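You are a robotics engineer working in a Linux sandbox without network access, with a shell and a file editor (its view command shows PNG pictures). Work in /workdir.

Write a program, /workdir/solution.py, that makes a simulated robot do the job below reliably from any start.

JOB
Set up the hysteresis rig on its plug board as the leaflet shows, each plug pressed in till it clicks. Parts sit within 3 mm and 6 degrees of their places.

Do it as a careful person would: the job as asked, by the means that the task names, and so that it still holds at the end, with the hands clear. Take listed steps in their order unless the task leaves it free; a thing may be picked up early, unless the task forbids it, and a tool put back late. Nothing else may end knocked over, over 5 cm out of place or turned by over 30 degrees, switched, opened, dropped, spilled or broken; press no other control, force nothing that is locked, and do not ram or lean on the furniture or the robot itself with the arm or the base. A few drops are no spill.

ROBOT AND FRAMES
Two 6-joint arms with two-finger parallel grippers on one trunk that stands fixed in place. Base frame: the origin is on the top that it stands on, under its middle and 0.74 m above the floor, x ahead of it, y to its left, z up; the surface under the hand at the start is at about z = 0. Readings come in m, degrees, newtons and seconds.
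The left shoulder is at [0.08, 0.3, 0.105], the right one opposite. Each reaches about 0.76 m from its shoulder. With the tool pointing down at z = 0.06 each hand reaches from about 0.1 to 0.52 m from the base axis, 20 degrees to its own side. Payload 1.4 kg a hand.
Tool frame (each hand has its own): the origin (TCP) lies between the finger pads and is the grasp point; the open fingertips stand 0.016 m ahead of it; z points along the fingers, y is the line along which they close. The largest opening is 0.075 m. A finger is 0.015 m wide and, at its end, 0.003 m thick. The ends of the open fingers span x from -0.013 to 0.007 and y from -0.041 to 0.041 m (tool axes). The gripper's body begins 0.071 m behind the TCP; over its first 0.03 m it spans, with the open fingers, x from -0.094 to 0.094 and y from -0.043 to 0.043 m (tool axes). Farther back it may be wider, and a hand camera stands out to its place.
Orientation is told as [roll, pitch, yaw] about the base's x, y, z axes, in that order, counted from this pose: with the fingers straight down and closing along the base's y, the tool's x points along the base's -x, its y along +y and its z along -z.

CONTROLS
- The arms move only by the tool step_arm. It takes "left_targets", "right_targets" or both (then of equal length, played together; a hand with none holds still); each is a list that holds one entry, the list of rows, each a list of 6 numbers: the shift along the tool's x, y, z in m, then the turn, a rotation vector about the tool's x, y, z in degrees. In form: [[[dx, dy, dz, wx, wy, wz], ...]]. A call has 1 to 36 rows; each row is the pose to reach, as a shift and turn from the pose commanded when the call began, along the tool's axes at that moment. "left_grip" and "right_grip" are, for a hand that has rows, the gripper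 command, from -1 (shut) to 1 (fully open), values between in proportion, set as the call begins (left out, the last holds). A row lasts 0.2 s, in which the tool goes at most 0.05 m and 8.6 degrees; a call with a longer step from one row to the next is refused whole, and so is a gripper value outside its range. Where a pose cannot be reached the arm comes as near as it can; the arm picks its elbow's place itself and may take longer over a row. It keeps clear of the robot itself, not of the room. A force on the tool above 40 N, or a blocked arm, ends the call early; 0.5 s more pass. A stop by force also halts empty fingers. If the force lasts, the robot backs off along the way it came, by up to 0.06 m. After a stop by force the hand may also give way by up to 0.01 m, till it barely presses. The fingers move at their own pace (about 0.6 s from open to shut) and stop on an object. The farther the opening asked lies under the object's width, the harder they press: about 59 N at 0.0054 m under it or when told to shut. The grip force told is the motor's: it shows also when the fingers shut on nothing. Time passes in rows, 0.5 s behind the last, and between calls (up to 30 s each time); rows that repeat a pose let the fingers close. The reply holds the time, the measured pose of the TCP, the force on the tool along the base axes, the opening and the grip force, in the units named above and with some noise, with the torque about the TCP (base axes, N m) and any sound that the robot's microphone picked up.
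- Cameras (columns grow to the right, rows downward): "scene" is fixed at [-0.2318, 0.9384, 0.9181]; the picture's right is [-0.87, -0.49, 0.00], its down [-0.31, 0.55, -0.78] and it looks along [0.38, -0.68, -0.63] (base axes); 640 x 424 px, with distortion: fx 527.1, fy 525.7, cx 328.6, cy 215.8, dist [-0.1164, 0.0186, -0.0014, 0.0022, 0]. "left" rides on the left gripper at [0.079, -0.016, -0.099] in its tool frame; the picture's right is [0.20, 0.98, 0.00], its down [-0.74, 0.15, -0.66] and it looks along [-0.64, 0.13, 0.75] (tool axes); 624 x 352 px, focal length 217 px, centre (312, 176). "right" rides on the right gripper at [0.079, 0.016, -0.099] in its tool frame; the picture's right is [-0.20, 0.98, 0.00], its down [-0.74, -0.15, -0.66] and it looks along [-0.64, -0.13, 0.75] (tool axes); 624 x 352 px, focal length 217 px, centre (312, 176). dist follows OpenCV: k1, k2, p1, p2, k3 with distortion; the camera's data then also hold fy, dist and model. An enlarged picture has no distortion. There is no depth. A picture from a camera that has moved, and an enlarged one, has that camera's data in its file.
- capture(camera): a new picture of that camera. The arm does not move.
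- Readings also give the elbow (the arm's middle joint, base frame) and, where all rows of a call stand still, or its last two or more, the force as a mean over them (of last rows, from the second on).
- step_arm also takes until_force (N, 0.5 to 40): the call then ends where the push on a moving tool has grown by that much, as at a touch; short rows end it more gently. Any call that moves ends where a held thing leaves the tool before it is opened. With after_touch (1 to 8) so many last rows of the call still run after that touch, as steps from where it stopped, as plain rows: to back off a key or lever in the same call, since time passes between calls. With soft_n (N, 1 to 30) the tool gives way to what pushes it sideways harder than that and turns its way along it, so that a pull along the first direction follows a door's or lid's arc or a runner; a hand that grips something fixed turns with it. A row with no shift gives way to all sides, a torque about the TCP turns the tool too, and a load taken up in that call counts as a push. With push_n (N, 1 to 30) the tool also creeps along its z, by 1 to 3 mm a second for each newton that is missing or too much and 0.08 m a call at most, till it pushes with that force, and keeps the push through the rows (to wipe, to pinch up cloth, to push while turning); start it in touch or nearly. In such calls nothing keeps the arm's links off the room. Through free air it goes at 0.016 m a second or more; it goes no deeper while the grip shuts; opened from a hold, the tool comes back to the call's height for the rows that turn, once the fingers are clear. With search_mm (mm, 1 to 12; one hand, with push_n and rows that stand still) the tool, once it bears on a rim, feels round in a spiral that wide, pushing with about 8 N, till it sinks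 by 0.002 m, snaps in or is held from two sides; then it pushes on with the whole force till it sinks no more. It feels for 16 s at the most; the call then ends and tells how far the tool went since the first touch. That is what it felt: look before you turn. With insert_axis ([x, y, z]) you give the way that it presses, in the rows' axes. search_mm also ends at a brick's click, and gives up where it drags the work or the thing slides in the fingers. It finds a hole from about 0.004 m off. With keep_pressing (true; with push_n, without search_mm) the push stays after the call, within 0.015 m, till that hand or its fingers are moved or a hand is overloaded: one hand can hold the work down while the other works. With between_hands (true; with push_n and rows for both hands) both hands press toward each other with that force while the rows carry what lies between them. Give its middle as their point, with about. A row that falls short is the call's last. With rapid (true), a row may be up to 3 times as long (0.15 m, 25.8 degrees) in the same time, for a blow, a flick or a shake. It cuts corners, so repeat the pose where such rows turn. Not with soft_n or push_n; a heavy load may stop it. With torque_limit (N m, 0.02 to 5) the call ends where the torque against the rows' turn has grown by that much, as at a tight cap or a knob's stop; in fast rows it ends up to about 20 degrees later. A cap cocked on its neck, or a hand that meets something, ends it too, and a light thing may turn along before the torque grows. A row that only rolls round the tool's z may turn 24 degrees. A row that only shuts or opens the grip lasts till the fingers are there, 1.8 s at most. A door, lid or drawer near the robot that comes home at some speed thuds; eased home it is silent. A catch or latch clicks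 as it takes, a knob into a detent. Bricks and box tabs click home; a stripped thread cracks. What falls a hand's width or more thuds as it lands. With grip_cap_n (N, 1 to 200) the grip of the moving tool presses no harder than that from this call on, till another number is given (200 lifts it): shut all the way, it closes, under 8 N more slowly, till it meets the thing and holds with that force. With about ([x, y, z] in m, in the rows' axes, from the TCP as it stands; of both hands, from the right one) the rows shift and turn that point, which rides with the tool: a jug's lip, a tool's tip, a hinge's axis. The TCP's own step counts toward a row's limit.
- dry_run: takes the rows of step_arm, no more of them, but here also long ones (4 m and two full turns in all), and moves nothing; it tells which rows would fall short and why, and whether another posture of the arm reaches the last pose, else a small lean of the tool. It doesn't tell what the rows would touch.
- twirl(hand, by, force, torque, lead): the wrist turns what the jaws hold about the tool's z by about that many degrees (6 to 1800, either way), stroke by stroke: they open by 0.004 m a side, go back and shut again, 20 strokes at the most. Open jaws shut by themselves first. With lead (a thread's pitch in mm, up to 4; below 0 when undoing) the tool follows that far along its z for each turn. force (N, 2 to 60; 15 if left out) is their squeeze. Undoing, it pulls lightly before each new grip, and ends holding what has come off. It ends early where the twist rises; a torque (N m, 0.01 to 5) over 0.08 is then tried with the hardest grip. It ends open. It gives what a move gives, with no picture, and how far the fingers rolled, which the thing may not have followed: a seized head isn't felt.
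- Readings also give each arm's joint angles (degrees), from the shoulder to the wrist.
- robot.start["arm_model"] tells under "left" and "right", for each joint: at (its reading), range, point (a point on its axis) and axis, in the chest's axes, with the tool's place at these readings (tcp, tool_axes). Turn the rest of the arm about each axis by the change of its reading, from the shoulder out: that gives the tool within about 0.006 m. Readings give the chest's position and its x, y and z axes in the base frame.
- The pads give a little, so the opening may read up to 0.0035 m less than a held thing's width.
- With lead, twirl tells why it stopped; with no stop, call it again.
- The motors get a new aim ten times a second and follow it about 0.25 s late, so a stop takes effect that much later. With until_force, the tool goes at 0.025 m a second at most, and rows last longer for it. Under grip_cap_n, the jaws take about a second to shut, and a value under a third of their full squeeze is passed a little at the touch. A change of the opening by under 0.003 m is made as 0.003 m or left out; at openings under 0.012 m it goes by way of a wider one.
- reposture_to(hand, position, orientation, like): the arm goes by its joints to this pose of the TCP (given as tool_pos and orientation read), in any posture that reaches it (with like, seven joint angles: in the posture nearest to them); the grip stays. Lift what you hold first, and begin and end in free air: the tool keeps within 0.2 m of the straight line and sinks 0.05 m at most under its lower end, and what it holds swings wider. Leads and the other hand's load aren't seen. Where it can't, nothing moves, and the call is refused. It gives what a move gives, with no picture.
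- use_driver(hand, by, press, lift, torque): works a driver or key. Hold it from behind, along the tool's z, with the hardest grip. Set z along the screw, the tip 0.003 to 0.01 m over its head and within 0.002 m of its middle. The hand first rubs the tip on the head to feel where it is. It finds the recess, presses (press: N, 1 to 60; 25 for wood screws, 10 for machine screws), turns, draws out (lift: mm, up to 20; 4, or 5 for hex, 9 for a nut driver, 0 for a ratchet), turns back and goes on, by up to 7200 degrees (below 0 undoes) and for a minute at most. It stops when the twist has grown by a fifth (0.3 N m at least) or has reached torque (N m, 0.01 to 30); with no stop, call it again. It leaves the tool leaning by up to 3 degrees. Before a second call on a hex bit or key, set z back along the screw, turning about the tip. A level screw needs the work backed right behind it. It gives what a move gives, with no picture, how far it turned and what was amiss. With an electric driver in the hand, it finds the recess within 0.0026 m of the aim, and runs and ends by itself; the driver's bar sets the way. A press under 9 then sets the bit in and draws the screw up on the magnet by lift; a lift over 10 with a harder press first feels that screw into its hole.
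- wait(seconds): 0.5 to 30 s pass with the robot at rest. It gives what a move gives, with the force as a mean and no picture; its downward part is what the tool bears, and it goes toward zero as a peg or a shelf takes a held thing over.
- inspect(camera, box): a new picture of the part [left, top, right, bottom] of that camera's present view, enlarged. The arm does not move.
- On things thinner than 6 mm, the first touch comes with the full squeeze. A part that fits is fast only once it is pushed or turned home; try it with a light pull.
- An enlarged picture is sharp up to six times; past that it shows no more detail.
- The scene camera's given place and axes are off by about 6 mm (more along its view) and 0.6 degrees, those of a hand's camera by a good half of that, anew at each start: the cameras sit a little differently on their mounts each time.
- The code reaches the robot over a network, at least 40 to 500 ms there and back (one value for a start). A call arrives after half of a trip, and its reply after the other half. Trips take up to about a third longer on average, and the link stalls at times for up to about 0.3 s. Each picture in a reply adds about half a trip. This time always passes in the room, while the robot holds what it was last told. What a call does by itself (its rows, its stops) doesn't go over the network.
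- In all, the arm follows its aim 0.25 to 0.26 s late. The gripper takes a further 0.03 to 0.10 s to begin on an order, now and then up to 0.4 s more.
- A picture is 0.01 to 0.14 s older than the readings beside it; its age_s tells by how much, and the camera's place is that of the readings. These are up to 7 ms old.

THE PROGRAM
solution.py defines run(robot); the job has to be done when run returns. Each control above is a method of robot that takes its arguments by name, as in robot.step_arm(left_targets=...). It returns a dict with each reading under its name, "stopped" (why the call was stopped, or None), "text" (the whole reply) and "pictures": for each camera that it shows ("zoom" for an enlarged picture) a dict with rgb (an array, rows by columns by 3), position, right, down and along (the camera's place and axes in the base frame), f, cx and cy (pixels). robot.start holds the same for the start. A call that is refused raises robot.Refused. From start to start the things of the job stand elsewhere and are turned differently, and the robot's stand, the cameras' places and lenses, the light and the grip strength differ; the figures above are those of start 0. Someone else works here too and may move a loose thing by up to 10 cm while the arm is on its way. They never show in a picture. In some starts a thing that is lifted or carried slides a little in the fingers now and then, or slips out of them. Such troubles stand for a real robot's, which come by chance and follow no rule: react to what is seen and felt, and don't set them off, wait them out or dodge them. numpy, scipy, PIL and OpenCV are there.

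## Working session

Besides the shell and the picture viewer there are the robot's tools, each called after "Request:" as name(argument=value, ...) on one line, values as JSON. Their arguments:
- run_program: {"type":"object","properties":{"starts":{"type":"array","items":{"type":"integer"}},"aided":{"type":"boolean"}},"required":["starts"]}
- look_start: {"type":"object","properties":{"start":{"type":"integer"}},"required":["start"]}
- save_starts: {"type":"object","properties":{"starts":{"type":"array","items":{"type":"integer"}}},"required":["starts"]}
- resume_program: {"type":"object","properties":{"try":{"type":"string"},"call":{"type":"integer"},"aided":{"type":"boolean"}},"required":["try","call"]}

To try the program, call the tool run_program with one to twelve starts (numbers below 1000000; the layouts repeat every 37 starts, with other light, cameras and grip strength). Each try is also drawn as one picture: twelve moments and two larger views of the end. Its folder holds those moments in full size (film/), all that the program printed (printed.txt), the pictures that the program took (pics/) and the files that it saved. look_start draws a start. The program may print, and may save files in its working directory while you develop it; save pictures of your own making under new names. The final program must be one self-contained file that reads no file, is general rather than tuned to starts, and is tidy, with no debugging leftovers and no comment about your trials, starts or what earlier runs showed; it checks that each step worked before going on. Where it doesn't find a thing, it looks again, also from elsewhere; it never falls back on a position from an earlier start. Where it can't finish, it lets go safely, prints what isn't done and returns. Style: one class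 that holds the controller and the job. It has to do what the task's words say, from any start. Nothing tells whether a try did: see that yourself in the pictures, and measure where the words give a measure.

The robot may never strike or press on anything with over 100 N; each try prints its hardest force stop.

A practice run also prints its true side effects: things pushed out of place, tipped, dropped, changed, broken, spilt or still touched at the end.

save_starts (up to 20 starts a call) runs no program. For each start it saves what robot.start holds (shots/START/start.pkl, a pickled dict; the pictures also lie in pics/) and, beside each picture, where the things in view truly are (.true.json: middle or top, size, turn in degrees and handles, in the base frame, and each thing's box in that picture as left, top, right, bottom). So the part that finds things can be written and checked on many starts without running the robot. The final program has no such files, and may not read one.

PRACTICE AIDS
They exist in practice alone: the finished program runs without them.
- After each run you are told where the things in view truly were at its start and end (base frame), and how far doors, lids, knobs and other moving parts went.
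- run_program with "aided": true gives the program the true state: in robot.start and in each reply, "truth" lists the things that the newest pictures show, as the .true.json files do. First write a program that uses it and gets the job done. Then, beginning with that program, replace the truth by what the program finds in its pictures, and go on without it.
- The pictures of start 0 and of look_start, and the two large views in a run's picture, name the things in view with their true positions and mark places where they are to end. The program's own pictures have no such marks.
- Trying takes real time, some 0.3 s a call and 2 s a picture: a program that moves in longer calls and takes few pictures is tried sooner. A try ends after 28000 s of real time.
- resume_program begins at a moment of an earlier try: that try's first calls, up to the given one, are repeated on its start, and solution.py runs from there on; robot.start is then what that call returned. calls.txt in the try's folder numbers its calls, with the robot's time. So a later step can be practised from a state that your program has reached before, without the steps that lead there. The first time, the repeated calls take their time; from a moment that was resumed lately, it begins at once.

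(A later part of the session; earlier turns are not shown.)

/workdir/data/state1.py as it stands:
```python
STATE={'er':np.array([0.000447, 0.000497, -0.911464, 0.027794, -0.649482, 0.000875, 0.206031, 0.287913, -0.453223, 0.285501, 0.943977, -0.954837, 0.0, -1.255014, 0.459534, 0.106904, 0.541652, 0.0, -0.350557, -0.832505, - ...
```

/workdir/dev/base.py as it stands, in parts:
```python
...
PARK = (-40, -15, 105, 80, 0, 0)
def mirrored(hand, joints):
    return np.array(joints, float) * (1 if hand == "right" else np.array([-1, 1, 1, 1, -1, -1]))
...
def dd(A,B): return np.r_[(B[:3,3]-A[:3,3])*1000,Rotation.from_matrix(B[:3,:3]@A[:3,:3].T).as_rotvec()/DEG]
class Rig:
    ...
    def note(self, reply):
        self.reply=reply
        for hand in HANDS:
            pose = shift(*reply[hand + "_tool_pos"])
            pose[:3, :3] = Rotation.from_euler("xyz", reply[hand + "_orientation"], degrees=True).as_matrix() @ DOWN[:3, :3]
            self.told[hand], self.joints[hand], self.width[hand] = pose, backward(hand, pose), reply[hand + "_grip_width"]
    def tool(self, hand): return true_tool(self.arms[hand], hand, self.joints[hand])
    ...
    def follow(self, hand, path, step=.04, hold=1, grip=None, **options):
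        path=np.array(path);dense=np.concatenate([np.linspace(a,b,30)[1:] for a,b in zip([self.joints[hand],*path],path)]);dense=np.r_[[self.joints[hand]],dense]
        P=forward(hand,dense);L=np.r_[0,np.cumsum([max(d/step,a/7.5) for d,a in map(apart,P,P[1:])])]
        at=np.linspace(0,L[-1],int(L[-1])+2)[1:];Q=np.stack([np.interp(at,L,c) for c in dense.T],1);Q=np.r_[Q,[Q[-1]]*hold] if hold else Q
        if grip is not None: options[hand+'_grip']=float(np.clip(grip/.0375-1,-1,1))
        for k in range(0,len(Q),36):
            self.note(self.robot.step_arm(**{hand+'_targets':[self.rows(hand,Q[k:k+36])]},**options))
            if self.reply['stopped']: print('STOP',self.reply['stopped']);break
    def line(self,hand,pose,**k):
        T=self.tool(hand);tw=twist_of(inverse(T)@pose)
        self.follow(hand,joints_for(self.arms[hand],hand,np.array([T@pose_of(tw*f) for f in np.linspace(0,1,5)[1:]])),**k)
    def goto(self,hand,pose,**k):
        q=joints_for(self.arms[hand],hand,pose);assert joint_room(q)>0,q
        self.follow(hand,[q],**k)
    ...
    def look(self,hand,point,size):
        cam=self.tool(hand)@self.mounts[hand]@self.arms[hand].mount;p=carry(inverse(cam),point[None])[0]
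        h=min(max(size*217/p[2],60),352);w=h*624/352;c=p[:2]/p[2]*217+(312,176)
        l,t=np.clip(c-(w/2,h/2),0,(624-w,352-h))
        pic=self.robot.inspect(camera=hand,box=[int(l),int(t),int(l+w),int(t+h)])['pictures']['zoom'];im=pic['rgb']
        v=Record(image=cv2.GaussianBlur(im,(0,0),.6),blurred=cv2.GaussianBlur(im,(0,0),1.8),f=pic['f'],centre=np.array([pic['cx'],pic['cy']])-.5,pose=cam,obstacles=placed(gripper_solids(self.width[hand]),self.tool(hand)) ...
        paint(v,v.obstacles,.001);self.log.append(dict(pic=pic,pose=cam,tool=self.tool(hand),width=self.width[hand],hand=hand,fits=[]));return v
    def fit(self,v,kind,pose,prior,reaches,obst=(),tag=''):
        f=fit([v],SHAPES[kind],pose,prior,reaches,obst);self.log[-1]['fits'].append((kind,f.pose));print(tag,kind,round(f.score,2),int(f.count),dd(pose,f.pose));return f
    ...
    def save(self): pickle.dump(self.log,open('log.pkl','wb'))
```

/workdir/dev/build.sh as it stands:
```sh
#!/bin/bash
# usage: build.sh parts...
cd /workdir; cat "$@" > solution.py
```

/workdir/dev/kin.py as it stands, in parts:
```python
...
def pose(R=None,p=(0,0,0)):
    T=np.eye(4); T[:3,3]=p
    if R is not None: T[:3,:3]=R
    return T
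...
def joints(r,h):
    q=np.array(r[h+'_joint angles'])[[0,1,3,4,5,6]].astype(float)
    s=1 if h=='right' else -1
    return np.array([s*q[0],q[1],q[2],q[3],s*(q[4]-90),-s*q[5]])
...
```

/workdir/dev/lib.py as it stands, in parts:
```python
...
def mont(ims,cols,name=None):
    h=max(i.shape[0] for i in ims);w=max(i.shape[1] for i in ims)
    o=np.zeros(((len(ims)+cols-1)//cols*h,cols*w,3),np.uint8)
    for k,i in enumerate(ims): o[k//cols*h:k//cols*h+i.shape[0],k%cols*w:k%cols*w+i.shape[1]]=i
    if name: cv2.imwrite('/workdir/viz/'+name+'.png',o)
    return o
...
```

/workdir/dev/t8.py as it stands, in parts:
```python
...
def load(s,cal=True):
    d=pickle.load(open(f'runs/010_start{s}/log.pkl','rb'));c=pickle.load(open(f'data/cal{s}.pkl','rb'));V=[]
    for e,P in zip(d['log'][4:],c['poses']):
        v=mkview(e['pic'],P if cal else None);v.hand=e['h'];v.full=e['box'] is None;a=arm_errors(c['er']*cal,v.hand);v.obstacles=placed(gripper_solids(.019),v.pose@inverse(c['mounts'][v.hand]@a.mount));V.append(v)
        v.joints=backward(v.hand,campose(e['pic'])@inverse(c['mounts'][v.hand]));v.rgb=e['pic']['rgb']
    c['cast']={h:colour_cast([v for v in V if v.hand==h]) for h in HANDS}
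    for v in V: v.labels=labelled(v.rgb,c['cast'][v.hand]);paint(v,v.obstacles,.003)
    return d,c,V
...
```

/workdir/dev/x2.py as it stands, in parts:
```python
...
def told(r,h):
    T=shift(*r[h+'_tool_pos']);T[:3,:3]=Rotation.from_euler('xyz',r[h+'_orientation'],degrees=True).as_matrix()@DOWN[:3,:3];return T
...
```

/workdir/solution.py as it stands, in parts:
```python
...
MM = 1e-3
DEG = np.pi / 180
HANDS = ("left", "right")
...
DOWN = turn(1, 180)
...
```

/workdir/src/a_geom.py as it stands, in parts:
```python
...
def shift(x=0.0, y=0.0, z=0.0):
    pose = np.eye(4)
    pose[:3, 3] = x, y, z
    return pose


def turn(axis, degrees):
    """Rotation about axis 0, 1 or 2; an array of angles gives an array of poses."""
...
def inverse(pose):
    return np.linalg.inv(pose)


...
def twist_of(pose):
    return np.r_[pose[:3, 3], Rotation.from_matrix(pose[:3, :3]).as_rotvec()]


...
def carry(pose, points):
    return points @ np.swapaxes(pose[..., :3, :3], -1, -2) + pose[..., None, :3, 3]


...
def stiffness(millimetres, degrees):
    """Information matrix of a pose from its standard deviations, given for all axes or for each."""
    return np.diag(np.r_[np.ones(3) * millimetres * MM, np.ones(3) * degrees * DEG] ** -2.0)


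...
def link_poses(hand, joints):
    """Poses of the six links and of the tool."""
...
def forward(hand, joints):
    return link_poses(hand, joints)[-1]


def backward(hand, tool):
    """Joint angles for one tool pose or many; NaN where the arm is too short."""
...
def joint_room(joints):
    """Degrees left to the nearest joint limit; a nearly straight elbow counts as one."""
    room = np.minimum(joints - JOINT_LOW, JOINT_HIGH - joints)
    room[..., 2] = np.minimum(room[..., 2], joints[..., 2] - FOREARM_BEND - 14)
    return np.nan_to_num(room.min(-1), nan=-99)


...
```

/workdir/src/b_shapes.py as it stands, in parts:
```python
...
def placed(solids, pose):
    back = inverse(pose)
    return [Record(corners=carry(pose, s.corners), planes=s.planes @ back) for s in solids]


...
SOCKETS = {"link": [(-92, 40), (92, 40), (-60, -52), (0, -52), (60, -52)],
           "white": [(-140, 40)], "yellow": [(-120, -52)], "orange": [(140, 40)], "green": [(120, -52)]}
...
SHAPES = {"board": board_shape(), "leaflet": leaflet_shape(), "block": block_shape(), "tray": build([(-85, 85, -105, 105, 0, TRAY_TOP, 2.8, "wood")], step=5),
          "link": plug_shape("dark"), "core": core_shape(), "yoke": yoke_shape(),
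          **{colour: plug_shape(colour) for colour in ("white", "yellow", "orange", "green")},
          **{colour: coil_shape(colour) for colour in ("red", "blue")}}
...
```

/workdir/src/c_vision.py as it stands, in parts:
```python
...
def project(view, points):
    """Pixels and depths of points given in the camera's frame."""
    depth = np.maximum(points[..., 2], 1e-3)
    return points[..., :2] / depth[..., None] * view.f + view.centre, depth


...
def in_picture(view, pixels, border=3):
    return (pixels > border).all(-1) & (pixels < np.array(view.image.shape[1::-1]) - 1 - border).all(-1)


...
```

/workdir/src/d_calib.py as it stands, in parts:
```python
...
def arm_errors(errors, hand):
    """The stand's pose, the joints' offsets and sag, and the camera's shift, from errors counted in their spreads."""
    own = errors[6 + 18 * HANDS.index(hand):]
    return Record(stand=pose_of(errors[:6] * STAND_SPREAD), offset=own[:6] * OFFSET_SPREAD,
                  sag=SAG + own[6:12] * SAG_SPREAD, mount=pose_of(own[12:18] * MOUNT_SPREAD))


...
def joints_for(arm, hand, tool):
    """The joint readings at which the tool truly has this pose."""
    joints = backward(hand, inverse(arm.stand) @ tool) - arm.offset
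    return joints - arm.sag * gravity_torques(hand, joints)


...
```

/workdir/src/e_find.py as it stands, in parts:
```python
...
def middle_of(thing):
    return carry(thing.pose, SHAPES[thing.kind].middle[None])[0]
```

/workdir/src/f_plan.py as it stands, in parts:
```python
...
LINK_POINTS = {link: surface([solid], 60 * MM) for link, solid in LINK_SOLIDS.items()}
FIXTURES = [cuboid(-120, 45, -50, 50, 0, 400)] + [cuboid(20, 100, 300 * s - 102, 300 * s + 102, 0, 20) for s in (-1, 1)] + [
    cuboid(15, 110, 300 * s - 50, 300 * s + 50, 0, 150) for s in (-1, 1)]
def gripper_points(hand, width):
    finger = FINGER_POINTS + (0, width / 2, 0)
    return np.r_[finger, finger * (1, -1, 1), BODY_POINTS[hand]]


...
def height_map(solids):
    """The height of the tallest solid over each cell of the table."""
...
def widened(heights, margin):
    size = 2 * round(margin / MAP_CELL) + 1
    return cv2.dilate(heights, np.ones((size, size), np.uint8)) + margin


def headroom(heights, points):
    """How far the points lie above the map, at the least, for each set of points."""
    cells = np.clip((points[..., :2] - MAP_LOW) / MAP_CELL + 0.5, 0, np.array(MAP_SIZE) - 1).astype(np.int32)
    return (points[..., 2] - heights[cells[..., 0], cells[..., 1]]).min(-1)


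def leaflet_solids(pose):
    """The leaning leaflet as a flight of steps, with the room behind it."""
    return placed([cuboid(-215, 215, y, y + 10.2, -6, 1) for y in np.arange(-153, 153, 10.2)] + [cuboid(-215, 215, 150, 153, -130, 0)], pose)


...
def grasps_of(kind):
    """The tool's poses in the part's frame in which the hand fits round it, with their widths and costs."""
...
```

```bash
cd /workdir; export OMP_NUM_THREADS=1; cat > dev/v9.py <<'E'
exec(open('/workdir/dev/t8.py').read())
d,c,V=load(2);ims=[]
def wire(im,v,solids,col):
    for s in solids:
        C=s.corners
        for i,j in itertools.combinations(range(8),2):
            if bin(i^j).count('1')==1:
                p,dp=project(v,carry(inverse(v.pose),np.linspace(C[i],C[j],25)))
                for q,z in zip(p,dp):
                    if z>.03 and abs(q).max()<2000: cv2.circle(im,tuple(q.round().astype(int)),1,col,-1)
sc=[]
for k,v in enumerate(V):
    if not v.full: continue
    p,dp=project(v,carry(inverse(v.pose),np.array([[.08,-.3,.03],[.08,.3,.03],[0,0,.03]])))
    sc.append(((in_picture(v,p,20)/dp).sum(),k))
for _,k in sorted(sc)[::-1][:4]:
    v=V[k];im=v.rgb[...,::-1].copy();wire(im,v,FIXTURES,(0,0,255));ims.append(im)
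mont(ims,2,'f')
E
python dev/v9.py
```

```text
(no output)
```

View /workdir/viz/f.png

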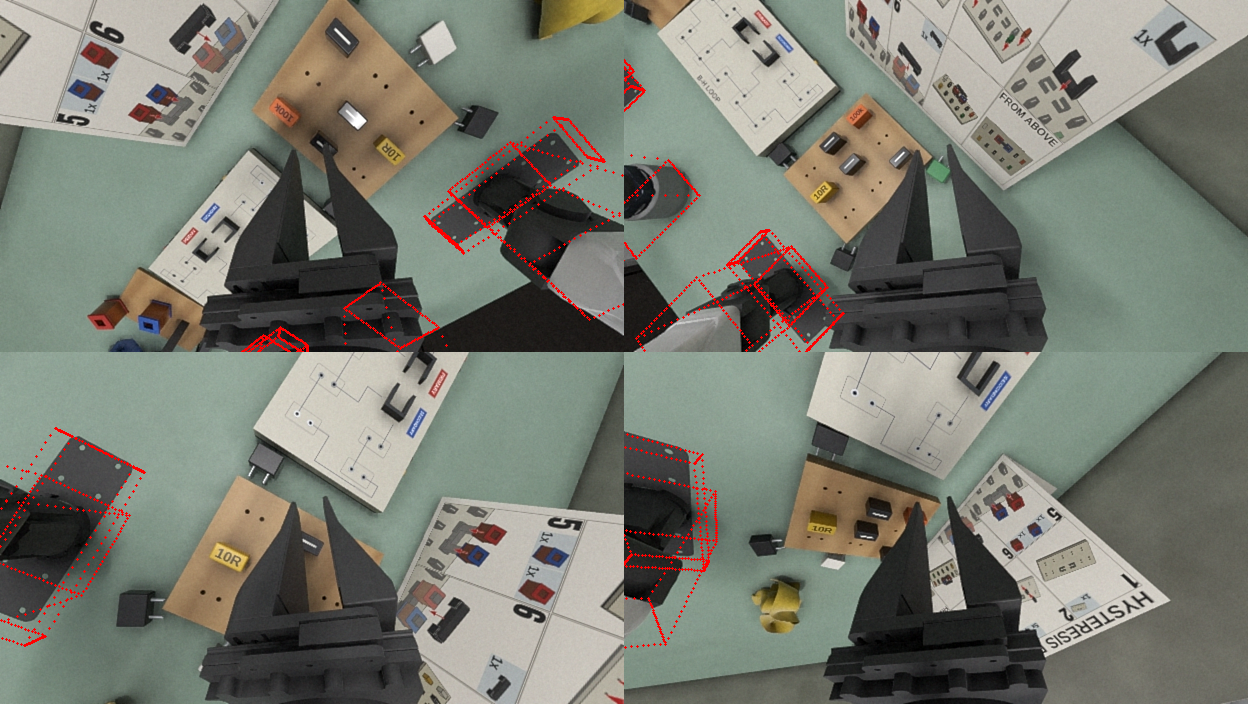

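```bash
cd /workdir; export OMP_NUM_THREADS=1; cat > dev/p3.py <<'E'
exec(open('/workdir/dev/t8.py').read())
GR={k:grasps_of(k) for k in('link','core')};GR.update({k:GR['link'] for k in SOCKETS})
for s,kind,xy in((4,'orange',(418,-140)),(10,'core',(505,378)),(13,'link',(273,-232)),(0,'link',(185,-293))):
    c=pickle.load(open(f'data/cal{s}.pkl','rb'));t=pickle.load(open(f'data/th{s}.pkl','rb'));sl=c['slabs'];parts=t['things'];arms={h:arm_errors(c['er'],h) for h in HANDS}
    base=FIXTURES+leaflet_solids(sl['leaflet'])+[x for n in('board','block','tray') for x in placed(SHAPES[n].solids,sl[n])]
    part=min(parts,key=lambda p:np.linalg.norm(middle_of(p)[:2]*1000-xy));h='left' if kind=='core' else 'right';g=GR[kind]
    H=widened(height_map(base+[x for p in parts if p is not part for x in placed(SHAPES[p.kind].solids,p.pose)]),MM)
    print(s,kind)
    for G,w in zip(g.tool,g.width):
        T=part.pose@G;pts=gripper_points(h,w+.01)
        if T[2,2]>-.55 or headroom(H,carry(T,pts))<0: continue
        Q=backward(h,inverse(arms[h].stand)@np.array([T,shift(z=.03)@T,T@shift(z=-.045)]))-arms[h].offset
        if joint_room(Q).min()<3: continue
        L=link_poses(h,Q);P=carry(L[-1],pts)
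        print(T[:3,2].round(1),Q[0].round(),abs(Q-Q[0]).max().round(),(headroom(H,P)*1000).round(1),(headroom(H,carry(L[3],LINK_POINTS[3]))*1000).round(),(headroom(H,carry(L[2],LINK_POINTS[2]))*1000).round())
E
python dev/p3.py | head -60
```

```text
4 orange
[-0.   0.6 -0.8] [ 16.  24. 101.  43. -34.  68.] 10.0 [-13.6  16.2  31.9] [100. 121. 123.] [197. 227. 236.]
[-0.   0.4 -0.9] [ 20.  25.  96.  47. -24.  65.] 10.0 [-14.7  15.2  47. ] [106. 136. 135.] [206. 238. 248.]
[-0.   0.1 -1. ] [  17.   26.   96.   53.   -5. -110.] 9.0 [-17.2  12.7  27.4] [ 86. 116. 130.] [217. 238. 246.]
[-0.  -0.1 -1. ] [  21.   29.   91.   59.    4. -114.] 10.0 [-19.2  10.7  25.5] [ 88. 118. 132.] [203. 235. 251.]
[-0.   0.6 -0.8] [ 16.  23. 100.  43. -34.  69.] 10.0 [-9.  20.9 34.8] [102. 123. 125.] [200. 229. 239.]
[-0.   0.4 -0.9] [ 20.  25.  96.  48. -24.  65.] 10.0 [-10.8  19.1  50.1] [109. 130. 138.] [210. 242. 250.]
[-0.   0.3 -1. ] [ 24.  28.  91.  53. -14.  62.] 9.0 [-13.   16.9  46.8] [108. 137. 141.] [208. 240. 255.]
[-0.   0.3 -1. ] [  13.   25.  100.   49.  -15. -106.] 10.0 [-12.   17.9  47.2] [ 79. 109. 122.] [190. 222. 236.]
[-0.   0.1 -1. ] [  17.   26.   96.   54.   -5. -110.] 10.0 [-13.7  16.2  30.9] [ 89. 119. 134.] [220. 240. 248.]
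[-0.  -0.1 -1. ] [  21.   28.   91.   60.    4. -114.] 10.0 [-15.7  14.2  29. ] [ 91. 121. 136.] [206. 238. 255.]
[-0.   0.6 -0.8] [ 15.  23. 100.  44. -34.  69.] 10.0 [-6.2 23.7 36.9] [ 96. 126. 128.] [203. 231. 242.]
[-0.   0.4 -0.9] [ 20.  25.  96.  48. -24.  66.] 10.0 [-7.7 22.2 53.3] [112. 133. 141.] [213. 245. 251.]
[-0.   0.4 -0.9] [   8.   25.  104.   45.  -25. -102.] 10.0 [-7.4 22.4 37.7] [ 66.  95. 104.] [175. 206. 218.]
[-0.   0.3 -1. ] [ 24.  28.  90.  53. -14.  62.] 9.0 [-9.6 20.3 50.2] [111. 141. 145.] [212. 244. 259.]
[-0.   0.3 -1. ] [  12.   25.  100.   50.  -15. -105.] 10.0 [-8.6 21.2 50.5] [ 83. 113. 125.] [194. 224. 240.]
[-0.   0.1 -1. ] [28. 32. 84. 59. -5. 59.] 9.0 [-12.   18.   32.8] [102. 132. 147.] [211. 243. 254.]
[-0.   0.1 -1. ] [  17.   26.   95.   55.   -5. -109.] 10.0 [-10.2  19.6  34.4] [ 93. 123. 137.] [223. 242. 250.]
[-0.  -0.1 -1. ] [  21.   28.   90.   61.    4. -114.] 10.0 [-12.2  17.7  32.5] [ 95. 125. 139.] [210. 242. 258.]
10 core
[-0.   0.2 -1. ] [ 10.  38.  78.  62. -10.  80.] 9.0 [-4.2 25.8 40.1] [152. 182. 197.] [221. 253. 267.]
[ 0.  -0.2 -1. ] [  7.  38.  78.  65.  10. -96.] 10.0 [-4.5 25.5 39.8] [146. 176. 190.] [221. 253. 266.]
[ 0.2  0.  -1. ] [ 4. 49. 60. 61.  1. -3.] 8.0 [-4.7 25.3 39.7] [147. 177. 191.] [195. 209. 216.]
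[ 0.6  0.1 -0.8] [  4.  22. 111.   7.   1.  -3.] 9.0 [-1.9 28.  32.7] [ 76. 106. 151.] [177. 208. 194.]
[ 0.5  0.  -0.9] [ 4. 28. 97. 25.  1. -3.] 7.0 [-1.7 28.2 37.4] [137. 167. 129.] [198. 237. 199.]
[ 0.3  0.  -0.9] [ 4. 37. 80. 43.  1. -3.] 7.0 [-1.3 28.6 41. ] [146. 176. 189.] [199. 223. 262.]
[ 0.2  0.  -1. ] [ 4. 48. 60. 62.  1. -3.] 8.0 [-0.8 29.2 43.6] [151. 181. 195.] [198. 209. 216.]
[ 0.2  0.  -1. ] [ 12.  51.  57.  63.   2. -11.] 8.0 [-4.7 25.3 39.6] [147. 177. 192.] [212. 229. 215.]
[ 0.6  0.1 -0.8] [ 14.  23. 108.   9.   8. -11.] 9.0 [-1.9 27.9 32.7] [116. 146. 151.] [178. 209. 191.]
[ 0.5  0.  -0.9] [ 13.  30.  94.  26.   6. -11.] 7.0 [-1.8 28.2 37.4] [137. 167. 168.] [206. 238. 239.]
[ 0.3  0.  -0.9] [ 13.  38.  78.  44.   4. -11.] 7.0 [-1.4 28.6 41. ] [146. 176. 189.] [220. 252. 265.]
[ 0.2  0.  -1. ] [ 12.  50.  56.  64.   2. -11.] 9.0 [-0.8 29.2 43.6] [151. 181. 196.] [212. 229. 215.]
13 link
[ 0.1 -0.2 -1. ] [  18.   -9.  136.   51.   13. -102.] 12.0 [-22.    7.8  17.9] [132. 162. 178.] [156. 162. 165.]
[ 0.1 -0.  -1. ] [ 10. -10. 138.  47.   2. -93.] 12.0 [-21.    8.8  23.7] [116. 146. 178.] [155. 160. 163.]
[ 0.1 -0.2 -1. ] [  18.   -9.  135.   52.   13. -102.] 12.0 [-18.6  11.3  21.3] [136. 165. 181.] [157. 163. 166.]
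[ 0.1 -0.  -1. ] [ 10. -11. 138.  48.   2. -93.] 12.0 [-17.5  12.3  27.2] [119. 149. 181.] [155. 161. 163.]
[ 0.1  0.1 -1. ] [  1. -10. 139.  46.  -8. -85.] 12.0 [-16.7  13.2  39.7] [127. 157. 149.] [154. 159. 162.]
[ 0.   0.5 -0.9] [  7. -11. 138.  46. -28.  89.] 13.0 [-13.7  16.2  30.1] [120. 150. 175.] [154. 160. 162.]
[ 0.   0.6 -0.8] [ -1.  -8. 138.  49. -38.  99.] 14.0 [-13.   16.8  15.3] [ 99. 129. 137.] [154. 159. 162.]
[ 0.1 -0.2 -1. ] [  18.   -9.  135.   53.   13. -102.] 11.0 [-15.2  14.7  24.7] [139. 169. 185.] [158. 164. 167.]
[ 0.1 -0.  -1. ] [ 10. -11. 137.  49.   2. -93.] 12.0 [-14.1  15.8  30.7] [123. 153. 185.] [156. 161. 164.]
[ 0.1  0.1 -1. ] [  1. -10. 139.  47.  -8. -85.] 12.0 [-13.2  16.6  43.2] [131. 161. 152.] [154. 160. 162.]
[ 0.   0.3 -0.9] [ 16. -12. 137.  46. -17.  81.] 12.0 [-11.4  18.5  48.7] [114. 144. 157.] [156. 162. 164.]
[ 0.   0.5 -0.9] [  7. -11. 138.  47. -28.  89.] 13.0 [-10.7  19.2  24.1] [123. 153. 178.] [155. 161. 163.]
[ 0.   0.6 -0.8] [ -1.  -8. 138.  50. -38. 100.] 14.0 [ 0.7 30.5 18. ] [102. 131. 140.] [154. 160. 162.]
0 link
[-0.  0. -1.] [ -6. -19. 145.  53.  -1. -28.] 12.0 [-0.7 29.2 44.1] [104. 134. 149.] [126. 137. 144.]
[ 0.4 -0.3 -0.9] [ 22. -50. 158.  53.  22. -53.] 15.0 [  2.1  32.1 -35.7] [ 85. 115.  84.] [ 76. 101. 108.]
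[ 0.3 -0.2 -0.9] [  9. -41. 154.  51.  12. -42.] 13.0 [ 2.7 32.7 45.3] [153. 183. 138.] [ 93. 113. 117.]
[-0.  0. -1.] [ -6. -19. 145.  54.  -1. -28.] 12.0 [ 2.8 32.7 47.6] [108. 138. 153.] [127. 139. 145.]
[-0.2  0.1 -1. ] [-10.  -8. 140.  57.  -5. -24.] 11.0 [ 0.8 30.6 41.1] [110. 140. 154.] [153. 158. 162.]
[-0.3  0.2 -0.9] [-13.   3. 134.  61.  -8. -20.] 11.0 [-5.8 24.  29.6] [ 79. 109. 140.] [167. 177. 180.]
```

```bash
cd /workdir; export OMP_NUM_THREADS=1; cat > dev/x4.py <<'E'
def run(robot):
    R=Rig(robot,STATE);h='right';np.set_printoptions(precision=2);rng=np.random.default_rng(1);out=[]
    try:
        R.follow('left',[mirrored('left',PARK)])
        B=R.slabs['board']
        for sock,tilt in(((60,-52),0),((-92,40),40)):
            S=B@shift(sock[0]*MM,sock[1]*MM,.026+.06)
            T=max([S@turn(2,a)@DOWN@turn(1,t) for a in(0,180) for t in(tilt,-tilt)],key=lambda T:joint_room(joints_for(R.arms[h],h,T)))
            R.goto(h,shift(z=.03)@T,grip=.03);R.line(h,T,step=.01)
            q0=R.joints[h].copy();cmd=q0.copy();print('q0',q0)
            def move(path):
                nonlocal cmd
                rows=[(twist_of(inverse(forward(h,cmd))@p)/[1,1,1,DEG,DEG,DEG]).tolist() for p in forward(h,np.array(path))]
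                R.note(robot.step_arm(right_targets=[rows]));cmd=np.array(path[-1])
            def seen():
                v=R.look(h,R.tool(h)[:3,3]-[0,0,.06],.2);f=fit([v],SHAPES['board'],B,stiffness(5,1),(4,2,1,1))
                return dd(R.tool(h),B@inverse(f.pose)@R.tool(h))
            sc=np.array([1,1,1,2,2,2])
            for k in(.25,.5,.75,1,.75,.5,.25,0,-.25,-.5,-.75,-1,-.75,-.5,-.25,0):
                move([q0+k*sc]*2);print('stair',k,R.joints[h]-cmd,seen() if k in(1,.25,-.25,-1) else '')
            d=np.sign(joints_for(R.arms[h],h,shift(z=-.01)@T)-q0);up=joints_for(R.arms[h],h,shift(z=.006)@T)-joints_for(R.arms[h],h,T);print('d',d,up)
            for i in range(6):
                q=q0+rng.normal(0,.3,6);o=up-d*.6*sc
                move([q+o,q+o,q+o/2,q,q]);print('nudge',R.joints[h]-cmd,seen())
            for i in range(5):
                q=q0+rng.normal(0,.3,6)
                move([q+d*sc*a for a in(-.8,-.8,.65,.65,-.5,-.5,.38,.38,-.27,-.27,.17,.17,-.08,0,0)]);print('shake',R.joints[h]-cmd,seen())
    finally: R.save()
E
bash dev/build.sh src/[a-f]_*.py dev/base.py data/state1.py dev/x4.py
```

```text
(no output)
```

Request:
run_program(starts=[1])

```text
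start 1: the program ran to its end; ended at 110 s after 93 calls; force stops 0; side effects: none; picture: runs/012_start1/film.png
truly, at the start (base frame, m): plug board middle [0.38, -0.094, 0.019], turned -86.0 degrees; ferrite core middle [0.446, 0.119, 0.043], turned 159.0 degrees; red coil middle [0.363, 0.267, 0.028], turned 80.0 degrees; blue coil middle [0.285, 0.288, 0.025], turned 87.0 degrees; ferrite yoke middle [0.245, 0.182, 0.019], turned 134.0 degrees; fuse plug middle [0.355, -0.442, 0.027], turned -90.0 degrees; yellow resistor plug middle [0.289, -0.39, 0.027], turned -90.0 degrees; orange resistor plug middle [0.352, -0.284, 0.009], turned -115.0 degrees; capacitor plug middle [0.42, -0.282, 0.009], turned -103.0 degrees; link plug middle [0.289, -0.338, 0.027], turned -90.0 degrees; link plug middle [0.289, -0.442, 0.027], turned -90.0 degrees; link plug middle [0.264, -0.517, 0.009], turned -75.0 degrees; link plug middle [0.421, -0.39, 0.027], turned -90.0 degrees; link plug middle [0.502, -0.325, 0.009], turned 4.0 degrees; plug block middle [0.355, -0.39, 0.01], turned -90.0 degrees; coil board middle [0.355, 0.19, 0.004], turned -90.0 degrees
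truly, at the end (base frame, m): plug board middle [0.38, -0.094, 0.019], turned -86.0 degrees; ferrite core middle [0.446, 0.119, 0.043], turned 159.0 degrees; red coil middle [0.363, 0.267, 0.028], turned 80.0 degrees; blue coil middle [0.285, 0.288, 0.025], turned 87.0 degrees; ferrite yoke middle [0.245, 0.182, 0.019], turned 134.0 degrees; fuse plug middle [0.355, -0.442, 0.027], turned -90.0 degrees; yellow resistor plug middle [0.289, -0.39, 0.027], turned -90.0 degrees; orange resistor plug middle [0.352, -0.284, 0.009], turned -115.0 degrees; capacitor plug middle [0.42, -0.282, 0.009], turned -103.0 degrees; link plug middle [0.289, -0.338, 0.027], turned -90.0 degrees; link plug middle [0.289, -0.442, 0.027], turned -90.0 degrees; link plug middle [0.264, -0.517, 0.009], turned -75.0 degrees; link plug middle [0.421, -0.39, 0.027], turned -90.0 degrees; link plug middle [0.502, -0.325, 0.009], turned 4.0 degrees; blue t-shirt middle [0.287, 0.473, 0.044], its own corners (two of the hem, then the upper outer ends) [[0.193, 0.464, 0.003], [0.297, 0.491, 0.002], [0.206, 0.344, 0.012], [0.218, 0.532, 0.001]], the middle of its top edge [0.397, 0.44, 0.005], 12% lying open; coil board middle [0.355, 0.19, 0.004], turned -90.0 degrees
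0.58  0.49 -0.23  0.44] [-2.31  0.76 -0.4   0.01 -0.07  0.13]
shake [-0.02  0.12 -0.22 -0.16 -0.17  0.26] [-1.67 -0.19 -0.72 -0.05 -0.09 -0.08]
shake [ 0.02 -0.05 -0.03  0.01 -0.03  0.34] [-1.81 -0.6  -0.48 -0.07 -0.04 -0.15]
shake [ 0.01 -0.03  0.17 -0.19  0.09  0.16] [-1.68 -0.14 -0.61 -0.06 -0.15 -0.05]
shake [-0.01  0.38 -0.28 -0.06  0.15  0.04] [-1.95  0.2  -0.58  0.02 -0.14  0.  ]
shake [-0.03  0.44 -0.45 -0.05  0.07  0.23] [-1.73 -0.38 -0.43 -0.06 -0.08 -0.15]
q0 [ 31.92  27.44  83.01  46.75 -36.16  53.87]
stair 0.25 [-0.1   0.16  0.19 -0.35 -0.47 -0.11] [-1.81 -0.3  -0.68 -0.06  0.16  0.09]
stair 0.5 [-0.07  0.26 -0.23 -0.28 -0.66 -0.17] 
stair 0.75 [-0.06  0.06  0.14 -0.64 -0.79 -0.42] 
stair 1 [ 0.1   0.04  0.04 -0.85 -0.44 -0.51] [-1.53 -0.49 -0.38  0.03  0.13  0.03]
stair 0.75 [ 0.14  0.34  0.   -0.29 -0.33 -0.08] 
stair 0.5 [ 0.1   0.36  0.26 -0.23 -0.18  0.14] 
stair 0.25 [ 0.23  0.58 -0.23 -0.12  0.13  0.14] [-2.98  1.06 -0.9  -0.1   0.19  0.41]
stair 0 [ 0.12  0.7  -0.45  0.09  0.05  0.18] 
stair -0.25 [ 0.26  0.55 -0.16 -0.1   0.3   0.15] [-3.01  1.6  -1.22 -0.1   0.25  0.45]
stair -0.5 [ 0.01  0.51  0.02 -0.22  0.02  0.21] 
stair -0.75 [ 0.05  0.62 -0.07 -0.39  0.07  0.16] 
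stair -1 [-0.14  0.69 -0.16 -0.13 -0.22  0.27] [-2.97  1.74 -1.38 -0.21  0.22  0.32]
stair -0.75 [-0.11  0.52 -0.36 -0.36 -0.59 -0.1 ] 
stair -0.5 [-0.07  0.73 -0.57 -0.41 -0.77 -0.22] 
stair -0.25 [-0.17  0.56 -0.43 -0.13 -0.65 -0.14] [-1.8   0.26 -0.99 -0.11  0.19  0.14]
stair 0 [ 0.01  0.38 -0.21 -0.38 -0.62 -0.2 ] 
d [ 1.  1.  1. -1.  1.  1.] [-0.01 -0.12 -1.19  1.31 -0.    0.01]
nudge [ 0.07  0.37 -0.74  0.48 -0.58 -0.66] [-1.58 -0.39 -0.53 -0.12  0.23  0.11]
nudge [ 0.03 -0.04  0.16 -0.09 -0.43 -0.52] [-1.83 -0.12 -1.09 -0.04  0.27  0.12]
nudge [ 0.07  0.37 -0.58  0.35 -0.47 -0.59] [-1.63 -0.07 -0.43 -0.06  0.18  0.09]
nudge [ 0.05  0.49 -0.6   0.17 -0.67 -0.26] [-1.68 -0.19 -0.57 -0.03  0.25  0.07]
nudge [ 0.19  0.12  0.24 -0.29 -0.5  -0.6 ] [-1.71 -0.39 -1.15 -0.08  0.29  0.1 ]
nudge [-0.09 -0.08  0.27  0.   -0.6  -0.23] [-1.86 -0.14 -0.73 -0.12  0.24  0.16]
shake [ 0.05  0.43 -0.22 -0.13 -0.35 -0.14] [-1.95  1.48 -1.34 -0.25  0.45  0.96]
shake [-0.03  0.29 -0.15 -0.24 -0.39 -0.34] [-3.15  1.71 -0.83 -0.1   0.19  0.35]
shake [-0.03  0.42 -0.41  0.14 -0.48 -0.13] [-2.17  0.68 -0.98 -0.15  0.2   0.22]
shake [ 0.11  0.28 -0.   -0.38 -0.22 -0.18] [-2.    0.25 -1.17 -0.11  0.25  0.21]
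shake [ 0.09  0.45 -0.57  0.05 -0.21 -0.12] [-2.9   1.28 -0.71 -0.07  0.2   0.39]
```

```bash
cd /workdir; head -26 runs/012_start1/printed.txt
```

```text
q0 [ 34.38  11.5  100.33  67.46  -1.56  59.11]
stair 0.25 [ 0.13  0.31 -0.2  -0.22 -0.21  0.03] [-1.89 -0.58 -0.83 -0.05 -0.07 -0.14]
stair 0.5 [ 0.08  0.31 -0.46  0.09 -0.28 -0.16] 
stair 0.75 [ 0.02 -0.04 -0.08 -0.18 -0.27 -0.16] 
stair 1 [-0.08  0.16 -0.32 -0.01 -0.34 -0.06] [-1.46  0.43 -0.89  0.07 -0.25 -0.12]
stair 0.75 [-0.07  0.09  0.12 -0.08  0.09  0.3 ] 
stair 0.5 [ 0.08  0.44 -0.37  0.35  0.16  0.33] 
stair 0.25 [-0.11  0.33 -0.18  0.17  0.13  0.57] [-1.99 -0.04 -0.73 -0.06 -0.04  0.02]
stair 0 [-0.02  0.34 -0.3   0.29  0.15  0.43] 
stair -0.25 [ 0.15 -0.03  0.21  0.    0.52  0.18] [-2.23  0.3  -0.93 -0.08 -0.08  0.1 ]
stair -0.5 [ 0.07  0.25 -0.09  0.25  0.33  0.57] 
stair -0.75 [-0.06  0.27  0.03 -0.14  0.19  0.57] 
stair -1 [-0.19  0.49 -0.17  0.23  0.14  0.7 ] [-2.36  0.32 -0.68 -0.14 -0.04  0.12]
stair -0.75 [-0.29  0.26 -0.27 -0.15 -0.31  0.37] 
stair -0.5 [-0.04  0.35 -0.47 -0.12 -0.08 -0.15] 
stair -0.25 [-0.13  0.13 -0.14 -0.13  0.01  0.05] [-1.78 -0.22 -0.77  0.06 -0.06 -0.11]
stair 0 [-0.27  0.04  0.02 -0.29 -0.21  0.46] 
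d [-1.  1.  1. -1.  1. -1.] [-0.01 -0.16 -1.18  1.34  0.    0.01]
nudge [-0.25 -0.19  0.04  0.21 -0.28  0.51] [-2.3   0.53 -0.7   0.05 -0.12  0.03]
nudge [-0.14  0.29 -0.47  0.4  -0.23  0.65] [-2.43  1.08 -0.65  0.04 -0.07  0.16]
nudge [-0.04  0.13 -0.16 -0.07 -0.41  0.65] [-2.52  1.02 -0.44  0.02 -0.05  0.16]
nudge [-0.23  0.04 -0.31  0.15 -0.34  0.66] [-2.24  0.51 -0.49 -0.01 -0.04  0.08]
nudge [-0.02  0.15 -0.4   0.28 -0.34  0.44] [-2.53  0.66 -0.4   0.02 -0.09  0.15]
nudge [ 0.04  0.38 -0.58  0.49 -0.23  0.44] [-2.31  0.76 -0.4   0.01 -0.07  0.13]
shake [-0.02  0.12 -0.22 -0.16 -0.17  0.26] [-1.67 -0.19 -0.72 -0.05 -0.09 -0.08]
shake [ 0.02 -0.05 -0.03  0.01 -0.03  0.34] [-1.81 -0.6  -0.48 -0.07 -0.04 -0.15]
```

```bash
cd /workdir; export OMP_NUM_THREADS=1; cat > dev/x5.py <<'E'
def run(robot):
    R=Rig(robot,STATE);h='right';np.set_printoptions(precision=2);rng=np.random.default_rng(1);out=[]
    R.follow('left',[mirrored('left',PARK)])
    B=R.slabs['board']
    S=B@shift(.06,-.052,.026+.06)
    T=max([S@turn(2,a)@DOWN for a in(0,180)],key=lambda T:joint_room(joints_for(R.arms[h],h,T)))
    R.goto(h,shift(z=.03)@T,grip=.03);R.line(h,T,step=.01)
    T=R.told[h].copy();cmd=T.copy()
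    def move(tag,path,**k):
        nonlocal cmd
        rows=[(twist_of(inverse(cmd)@p)/[1,1,1,DEG,DEG,DEG]).tolist() for p in path]
        R.note(robot.step_arm(right_targets=[rows],**k));cmd=path[-1]
        print(tag,round(R.reply['time'],1),dd(cmd,R.told[h]),R.joints[h]-backward(h,cmd),np.array(R.reply['right_force']))
    for i in range(3): move('still',[T]*2)
    for i in range(4): move('same',[shift(z=z*MM)@T for z in(8,8,4,0,0)])
    for i in range(4): move('slow',[shift(z=z*MM)@T for z in(8,8,7,6,5,4,3,2,1,0,0)])
    for i in range(1,9): move('x',[shift(x=i*.4*MM)@T]*2)
    for i in range(1,13): move('z',[shift(x=3.2*MM,z=-i*1*MM)@T]*2)
    for i in range(1,9): move('y',[shift(x=3.2*MM,y=i*.4*MM,z=-12*MM)@T]*2)
    for i in range(3):
        R.note(robot.wait(seconds=1));print('wait',dd(cmd,R.told[h]))
    print('end'+' '*1500)
E
bash dev/build.sh src/[a-f]_*.py dev/base.py data/state1.py dev/x5.py
```

```text
(no output)
```

Request:
run_program(starts=[1])

```text
start 1: the program ran to its end; ended at 63 s after 45 calls; force stops 0; side effects: none; picture: runs/013_start1/film.png
truly, at the start (base frame, m): plug board middle [0.38, -0.094, 0.019], turned -86.0 degrees; ferrite core middle [0.446, 0.119, 0.043], turned 159.0 degrees; red coil middle [0.363, 0.267, 0.028], turned 80.0 degrees; blue coil middle [0.285, 0.288, 0.025], turned 87.0 degrees; ferrite yoke middle [0.245, 0.182, 0.019], turned 134.0 degrees; fuse plug middle [0.355, -0.442, 0.027], turned -90.0 degrees; yellow resistor plug middle [0.289, -0.39, 0.027], turned -90.0 degrees; orange resistor plug middle [0.352, -0.284, 0.009], turned -115.0 degrees; capacitor plug middle [0.42, -0.282, 0.009], turned -103.0 degrees; link plug middle [0.289, -0.338, 0.027],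 turned -90.0 degrees; link plug middle [0.289, -0.442, 0.027], turned -90.0 degrees; link plug middle [0.264, -0.517, 0.009], turned -75.0 degrees; link plug middle [0.421, -0.39, 0.027], turned -90.0 degrees; link plug middle [0.502, -0.325, 0.009], turned 4.0 degrees; plug block middle [0.355, -0.39, 0.01], turned -90.0 degrees; coil board middle [0.355, 0.19, 0.004], turned -90.0 degrees
truly, at the end (base frame, m): plug board middle [0.38, -0.094, 0.019], turned -86.0 degrees; ferrite core middle [0.446, 0.119, 0.043], turned 159.0 degrees; red coil middle [0.363, 0.267, 0.028], turned 80.0 degrees; blue coil middle [0.285, 0.288, 0.025], turned 87.0 degrees; ferrite yoke middle [0.245, 0.182, 0.019], turned 134.0 degrees; fuse plug middle [0.355, -0.442, 0.027], turned -90.0 degrees; yellow resistor plug middle [0.289, -0.39, 0.027], turned -90.0 degrees; orange resistor plug middle [0.352, -0.284, 0.009], turned -115.0 degrees; capacitor plug middle [0.42, -0.282, 0.009], turned -103.0 degrees; link plug middle [0.289, -0.338, 0.027], turned -90.0 degrees; link plug middle [0.289, -0.442, 0.027], turned -90.0 degrees; link plug middle [0.264, -0.517, 0.009], turned -75.0 degrees; link plug middle [0.421, -0.39, 0.027], turned -90.0 degrees; link plug middle [0.502, -0.325, 0.009], turned 4.0 degrees; blue t-shirt middle [0.287, 0.473, 0.044], its own corners (two of the hem, then the upper outer ends) [[0.193, 0.464, 0.003], [0.297, 0.491, 0.002], [0.206, 0.344, 0.012], [0.218, 0.532, 0.001]], the middle of its top edge [0.397, 0.44, 0.005], 12% lying open; plug block middle [0.355, -0.39, 0.01], turned -90.0 degrees
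23] [0.1 0.  0.6]
z 49.6 [ 0.5  0.  -0.6 -0.  -0.  -0.3] [-0.07  0.15 -0.04 -0.11  0.   -0.23] [1.1 0.6 1. ]
y 50.7 [ 0.4  -0.4  -0.6  -0.01  0.1  -0.3 ] [-0.14  0.16 -0.06 -0.02 -0.05 -0.16] [-0.4  0.1  1.1]
y 51.8 [ 0.1  -0.1  -0.5  -0.01  0.1  -0.1 ] [-0.06  0.11 -0.03 -0.   -0.05 -0.04] [1.3 0.6 1.5]
y 52.8 [ 0.   -0.5  -0.5  -0.01  0.1  -0.1 ] [-0.1   0.05  0.05 -0.02 -0.05  0.01] [1.  0.6 0.4]
y 53.9 [-0.3  -0.4  -0.4  -0.01  0.1   0.  ] [-0.05 -0.01  0.1  -0.01 -0.05  0.06] [-1.1 -0.7 -0.1]
y 54.9 [-0.3   0.2  -1.1  -0.11  0.09  0.  ] [ 0.08  0.14  0.09 -0.1   0.03 -0.07] [-2.5 -1.6 -1.1]
y 56.0 [ 0.9 -0.1 -0.5  0.   0.   0. ] [-0.1   0.17 -0.09 -0.07 -0.    0.1 ] [ 0.6 -0.2  0.4]
y 57.3 [ 0.9 -0.5 -0.5  0.   0.   0. ] [-0.16  0.12 -0.03 -0.08 -0.    0.16] [ 0.3 -0.4 -0.6]
y 58.3 [ 0.9 -0.9 -0.5  0.   0.   0. ] [-0.22  0.07  0.03 -0.09 -0.    0.22] [-1.1 -0.3  0.2]
wait [ 0.9 -0.8 -0.5  0.   0.   0. ]
wait [ 1.  -0.8 -0.5  0.   0.   0. ]
wait [ 1.  -0.8 -0.5  0.   0.   0. ]
end
```

```bash
cd /workdir; head -43 runs/013_start1/printed.txt | cut -c1-150
```

```text
still 8.2 [-0.1  0.  -0.1  0.   0.   0. ] [ 0.01 -0.01  0.04 -0.03  0.   -0.01] [0.4 0.  1.4]
still 9.3 [-0.1  0.  -0.2  0.   0.   0. ] [ 0.01 -0.01  0.06 -0.05  0.   -0.01] [ 0.3 -0.8  0.6]
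still 10.3 [-0.2 -0.1 -0.2  0.   0.   0. ] [ 0.01 -0.04  0.1  -0.05  0.   -0.01] [ 0.2 -1.4  1.3]
same 12.0 [-0.9  -0.1  -0.6  -0.11  0.09  0.  ] [ 0.09 -0.03  0.19 -0.02  0.03 -0.09] [-1.9 -1.4 -1.1]
same 13.6 [ 0.5 -0.6  0.6 -0.   0.  -0.2] [-0.15  0.02 -0.17  0.14  0.   -0.05] [1.  0.7 0.3]
same 15.3 [ 1.2  0.4  1.1 -0.  -0.  -0.1] [-0.07  0.24 -0.55  0.3   0.   -0.03] [-0.2 -0.1 -0.1]
same 17.0 [ 0.1  -0.3  -0.3  -0.11  0.09 -0.1 ] [-0.04  0.13 -0.07  0.08  0.03 -0.05] [1.2 1.  1.5]
slow 19.8 [-0.5  -0.2   0.1  -0.11  0.09  0.  ] [ 0.04  0.01 -0.02  0.15  0.03 -0.04] [1.1 1.1 1.2]
slow 22.7 [ 0.3 -0.8  1.1 -0.   0.  -0.2] [-0.16 -0.05 -0.19  0.24  0.   -0.04] [0.3 0.5 0.5]
slow 25.6 [ 0.8 -0.3  1.3 -0.   0.  -0.2] [-0.14  0.09 -0.41  0.32  0.   -0.06] [-0.2  0.6  2.5]
slow 28.4 [-0.2  -0.6   0.3  -0.11  0.09 -0.1 ] [-0.06  0.02 -0.08  0.19  0.03 -0.04] [2.  0.6 1.6]
x 29.5 [-0.1 -0.6 -0.1 -0.   0.  -0.2] [-0.09 -0.06  0.1  -0.04  0.   -0.11] [-0.3  0.6  0.8]
x 30.5 [-0.5  -0.6  -0.1  -0.01  0.1  -0.2 ] [-0.08 -0.06  0.09  0.05 -0.05 -0.12] [-1.1  0.5 -0.1]
x 31.6 [ 1.  -0.2  0.1 -0.  -0.  -0.3] [-0.15  0.19 -0.25  0.06  0.   -0.15] [-2.4 -1.8 -1.6]
x 32.7 [ 0.3 -0.4 -0.4 -0.  -0.  -0.3] [-0.11  0.05  0.03 -0.08  0.   -0.19] [1.2 1.  1.7]
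x 33.7 [ 0.7 -0.8 -0.2 -0.  -0.  -0.3] [-0.2   0.07 -0.04 -0.03  0.   -0.1 ] [-2.7 -0.6 -1.5]
x 34.8 [ 0.3 -0.6 -0.6 -0.  -0.  -0.3] [-0.13  0.04  0.09 -0.13  0.   -0.17] [-2.1 -0.7  0.6]
x 35.8 [-0.1 -0.6 -0.7 -0.  -0.  -0.3] [-0.1  -0.03  0.2  -0.17  0.   -0.2 ] [-1.8 -0.5 -0.3]
x 36.9 [ 0.7 -0.2 -0.9 -0.  -0.  -0.3] [-0.12  0.16  0.   -0.17  0.   -0.18] [-2.  -0.6 -1.2]
z 37.9 [ 0.8 -0.2  0.1 -0.  -0.  -0.3] [-0.13  0.15 -0.21  0.05  0.   -0.17] [-3.2 -0.2 -0.3]
z 39.0 [-0.1  -0.1  -0.5  -0.11  0.09 -0.2 ] [ 0.    0.14 -0.04  0.03  0.04 -0.2 ] [0.4 0.7 1.6]
z 40.1 [ 0.2   0.    0.3  -0.01  0.1  -0.2 ] [-0.06  0.13 -0.23  0.18 -0.05 -0.14] [-0.1 -0.8  0.3]
z 41.1 [ 0.2  0.   0.5 -0.   0.  -0.2] [-0.03  0.04 -0.17  0.12  0.   -0.17] [-0.3 -0.4  1.8]
z 42.2 [ 0.6  0.1  0.7 -0.   0.  -0.2] [-0.06  0.12 -0.31  0.19  0.   -0.14] [0.2 0.2 1.2]
z 43.2 [-0.3   0.1  -0.1  -0.01  0.1  -0.2 ] [ 0.01  0.06 -0.06  0.07 -0.05 -0.2 ] [ 0.9 -0.1  1. ]
z 44.3 [ 0.   0.1  0.7 -0.   0.  -0.2] [ 0.    0.01 -0.17  0.16  0.   -0.2 ] [ 0.  -0.4  1.5]
z 45.4 [-0.5  0.6  0.3 -0.  -0.  -0.1] [ 0.13 -0.02 -0.05  0.06  0.   -0.23] [ 0.8 -0.4  0.9]
z 46.5 [ 0.2  0.7 -0.1 -0.   0.  -0.2] [ 0.07  0.15 -0.16  0.01  0.   -0.27] [ 0.1 -0.8  1.3]
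z 47.5 [ 0.8  0.4  0.2 -0.  -0.  -0.3] [-0.04  0.22 -0.32  0.09  0.   -0.26] [-0.5  0.2  0.5]
z 48.6 [ 0.5  -0.1  -0.3  -0.11  0.09 -0.3 ] [-0.06  0.25 -0.22  0.11  0.04 -0.23] [0.1 0.  0.6]
z 49.6 [ 0.5  0.  -0.6 -0.  -0.  -0.3] [-0.07  0.15 -0.04 -0.11  0.   -0.23] [1.1 0.6 1. ]
y 50.7 [ 0.4  -0.4  -0.6  -0.01  0.1  -0.3 ] [-0.14  0.16 -0.06 -0.02 -0.05 -0.16] [-0.4  0.1  1.1]
y 51.8 [ 0.1  -0.1  -0.5  -0.01  0.1  -0.1 ] [-0.06  0.11 -0.03 -0.   -0.05 -0.04] [1.3 0.6 1.5]
y 52.8 [ 0.   -0.5  -0.5  -0.01  0.1  -0.1 ] [-0.1   0.05  0.05 -0.02 -0.05  0.01] [1.  0.6 0.4]
y 53.9 [-0.3  -0.4  -0.4  -0.01  0.1   0.  ] [-0.05 -0.01  0.1  -0.01 -0.05  0.06] [-1.1 -0.7 -0.1]
y 54.9 [-0.3   0.2  -1.1  -0.11  0.09  0.  ] [ 0.08  0.14  0.09 -0.1   0.03 -0.07] [-2.5 -1.6 -1.1]
y 56.0 [ 0.9 -0.1 -0.5  0.   0.   0. ] [-0.1   0.17 -0.09 -0.07 -0.    0.1 ] [ 0.6 -0.2  0.4]
y 57.3 [ 0.9 -0.5 -0.5  0.   0.   0. ] [-0.16  0.12 -0.03 -0.08 -0.    0.16] [ 0.3 -0.4 -0.6]
y 58.3 [ 0.9 -0.9 -0.5  0.   0.   0. ] [-0.22  0.07  0.03 -0.09 -0.    0.22] [-1.1 -0.3  0.2]
wait [ 0.9 -0.8 -0.5  0.   0.   0. ]
wait [ 1.  -0.8 -0.5  0.   0.   0. ]
wait [ 1.  -0.8 -0.5  0.   0.   0. ]
end                                                                                                                                                   
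```

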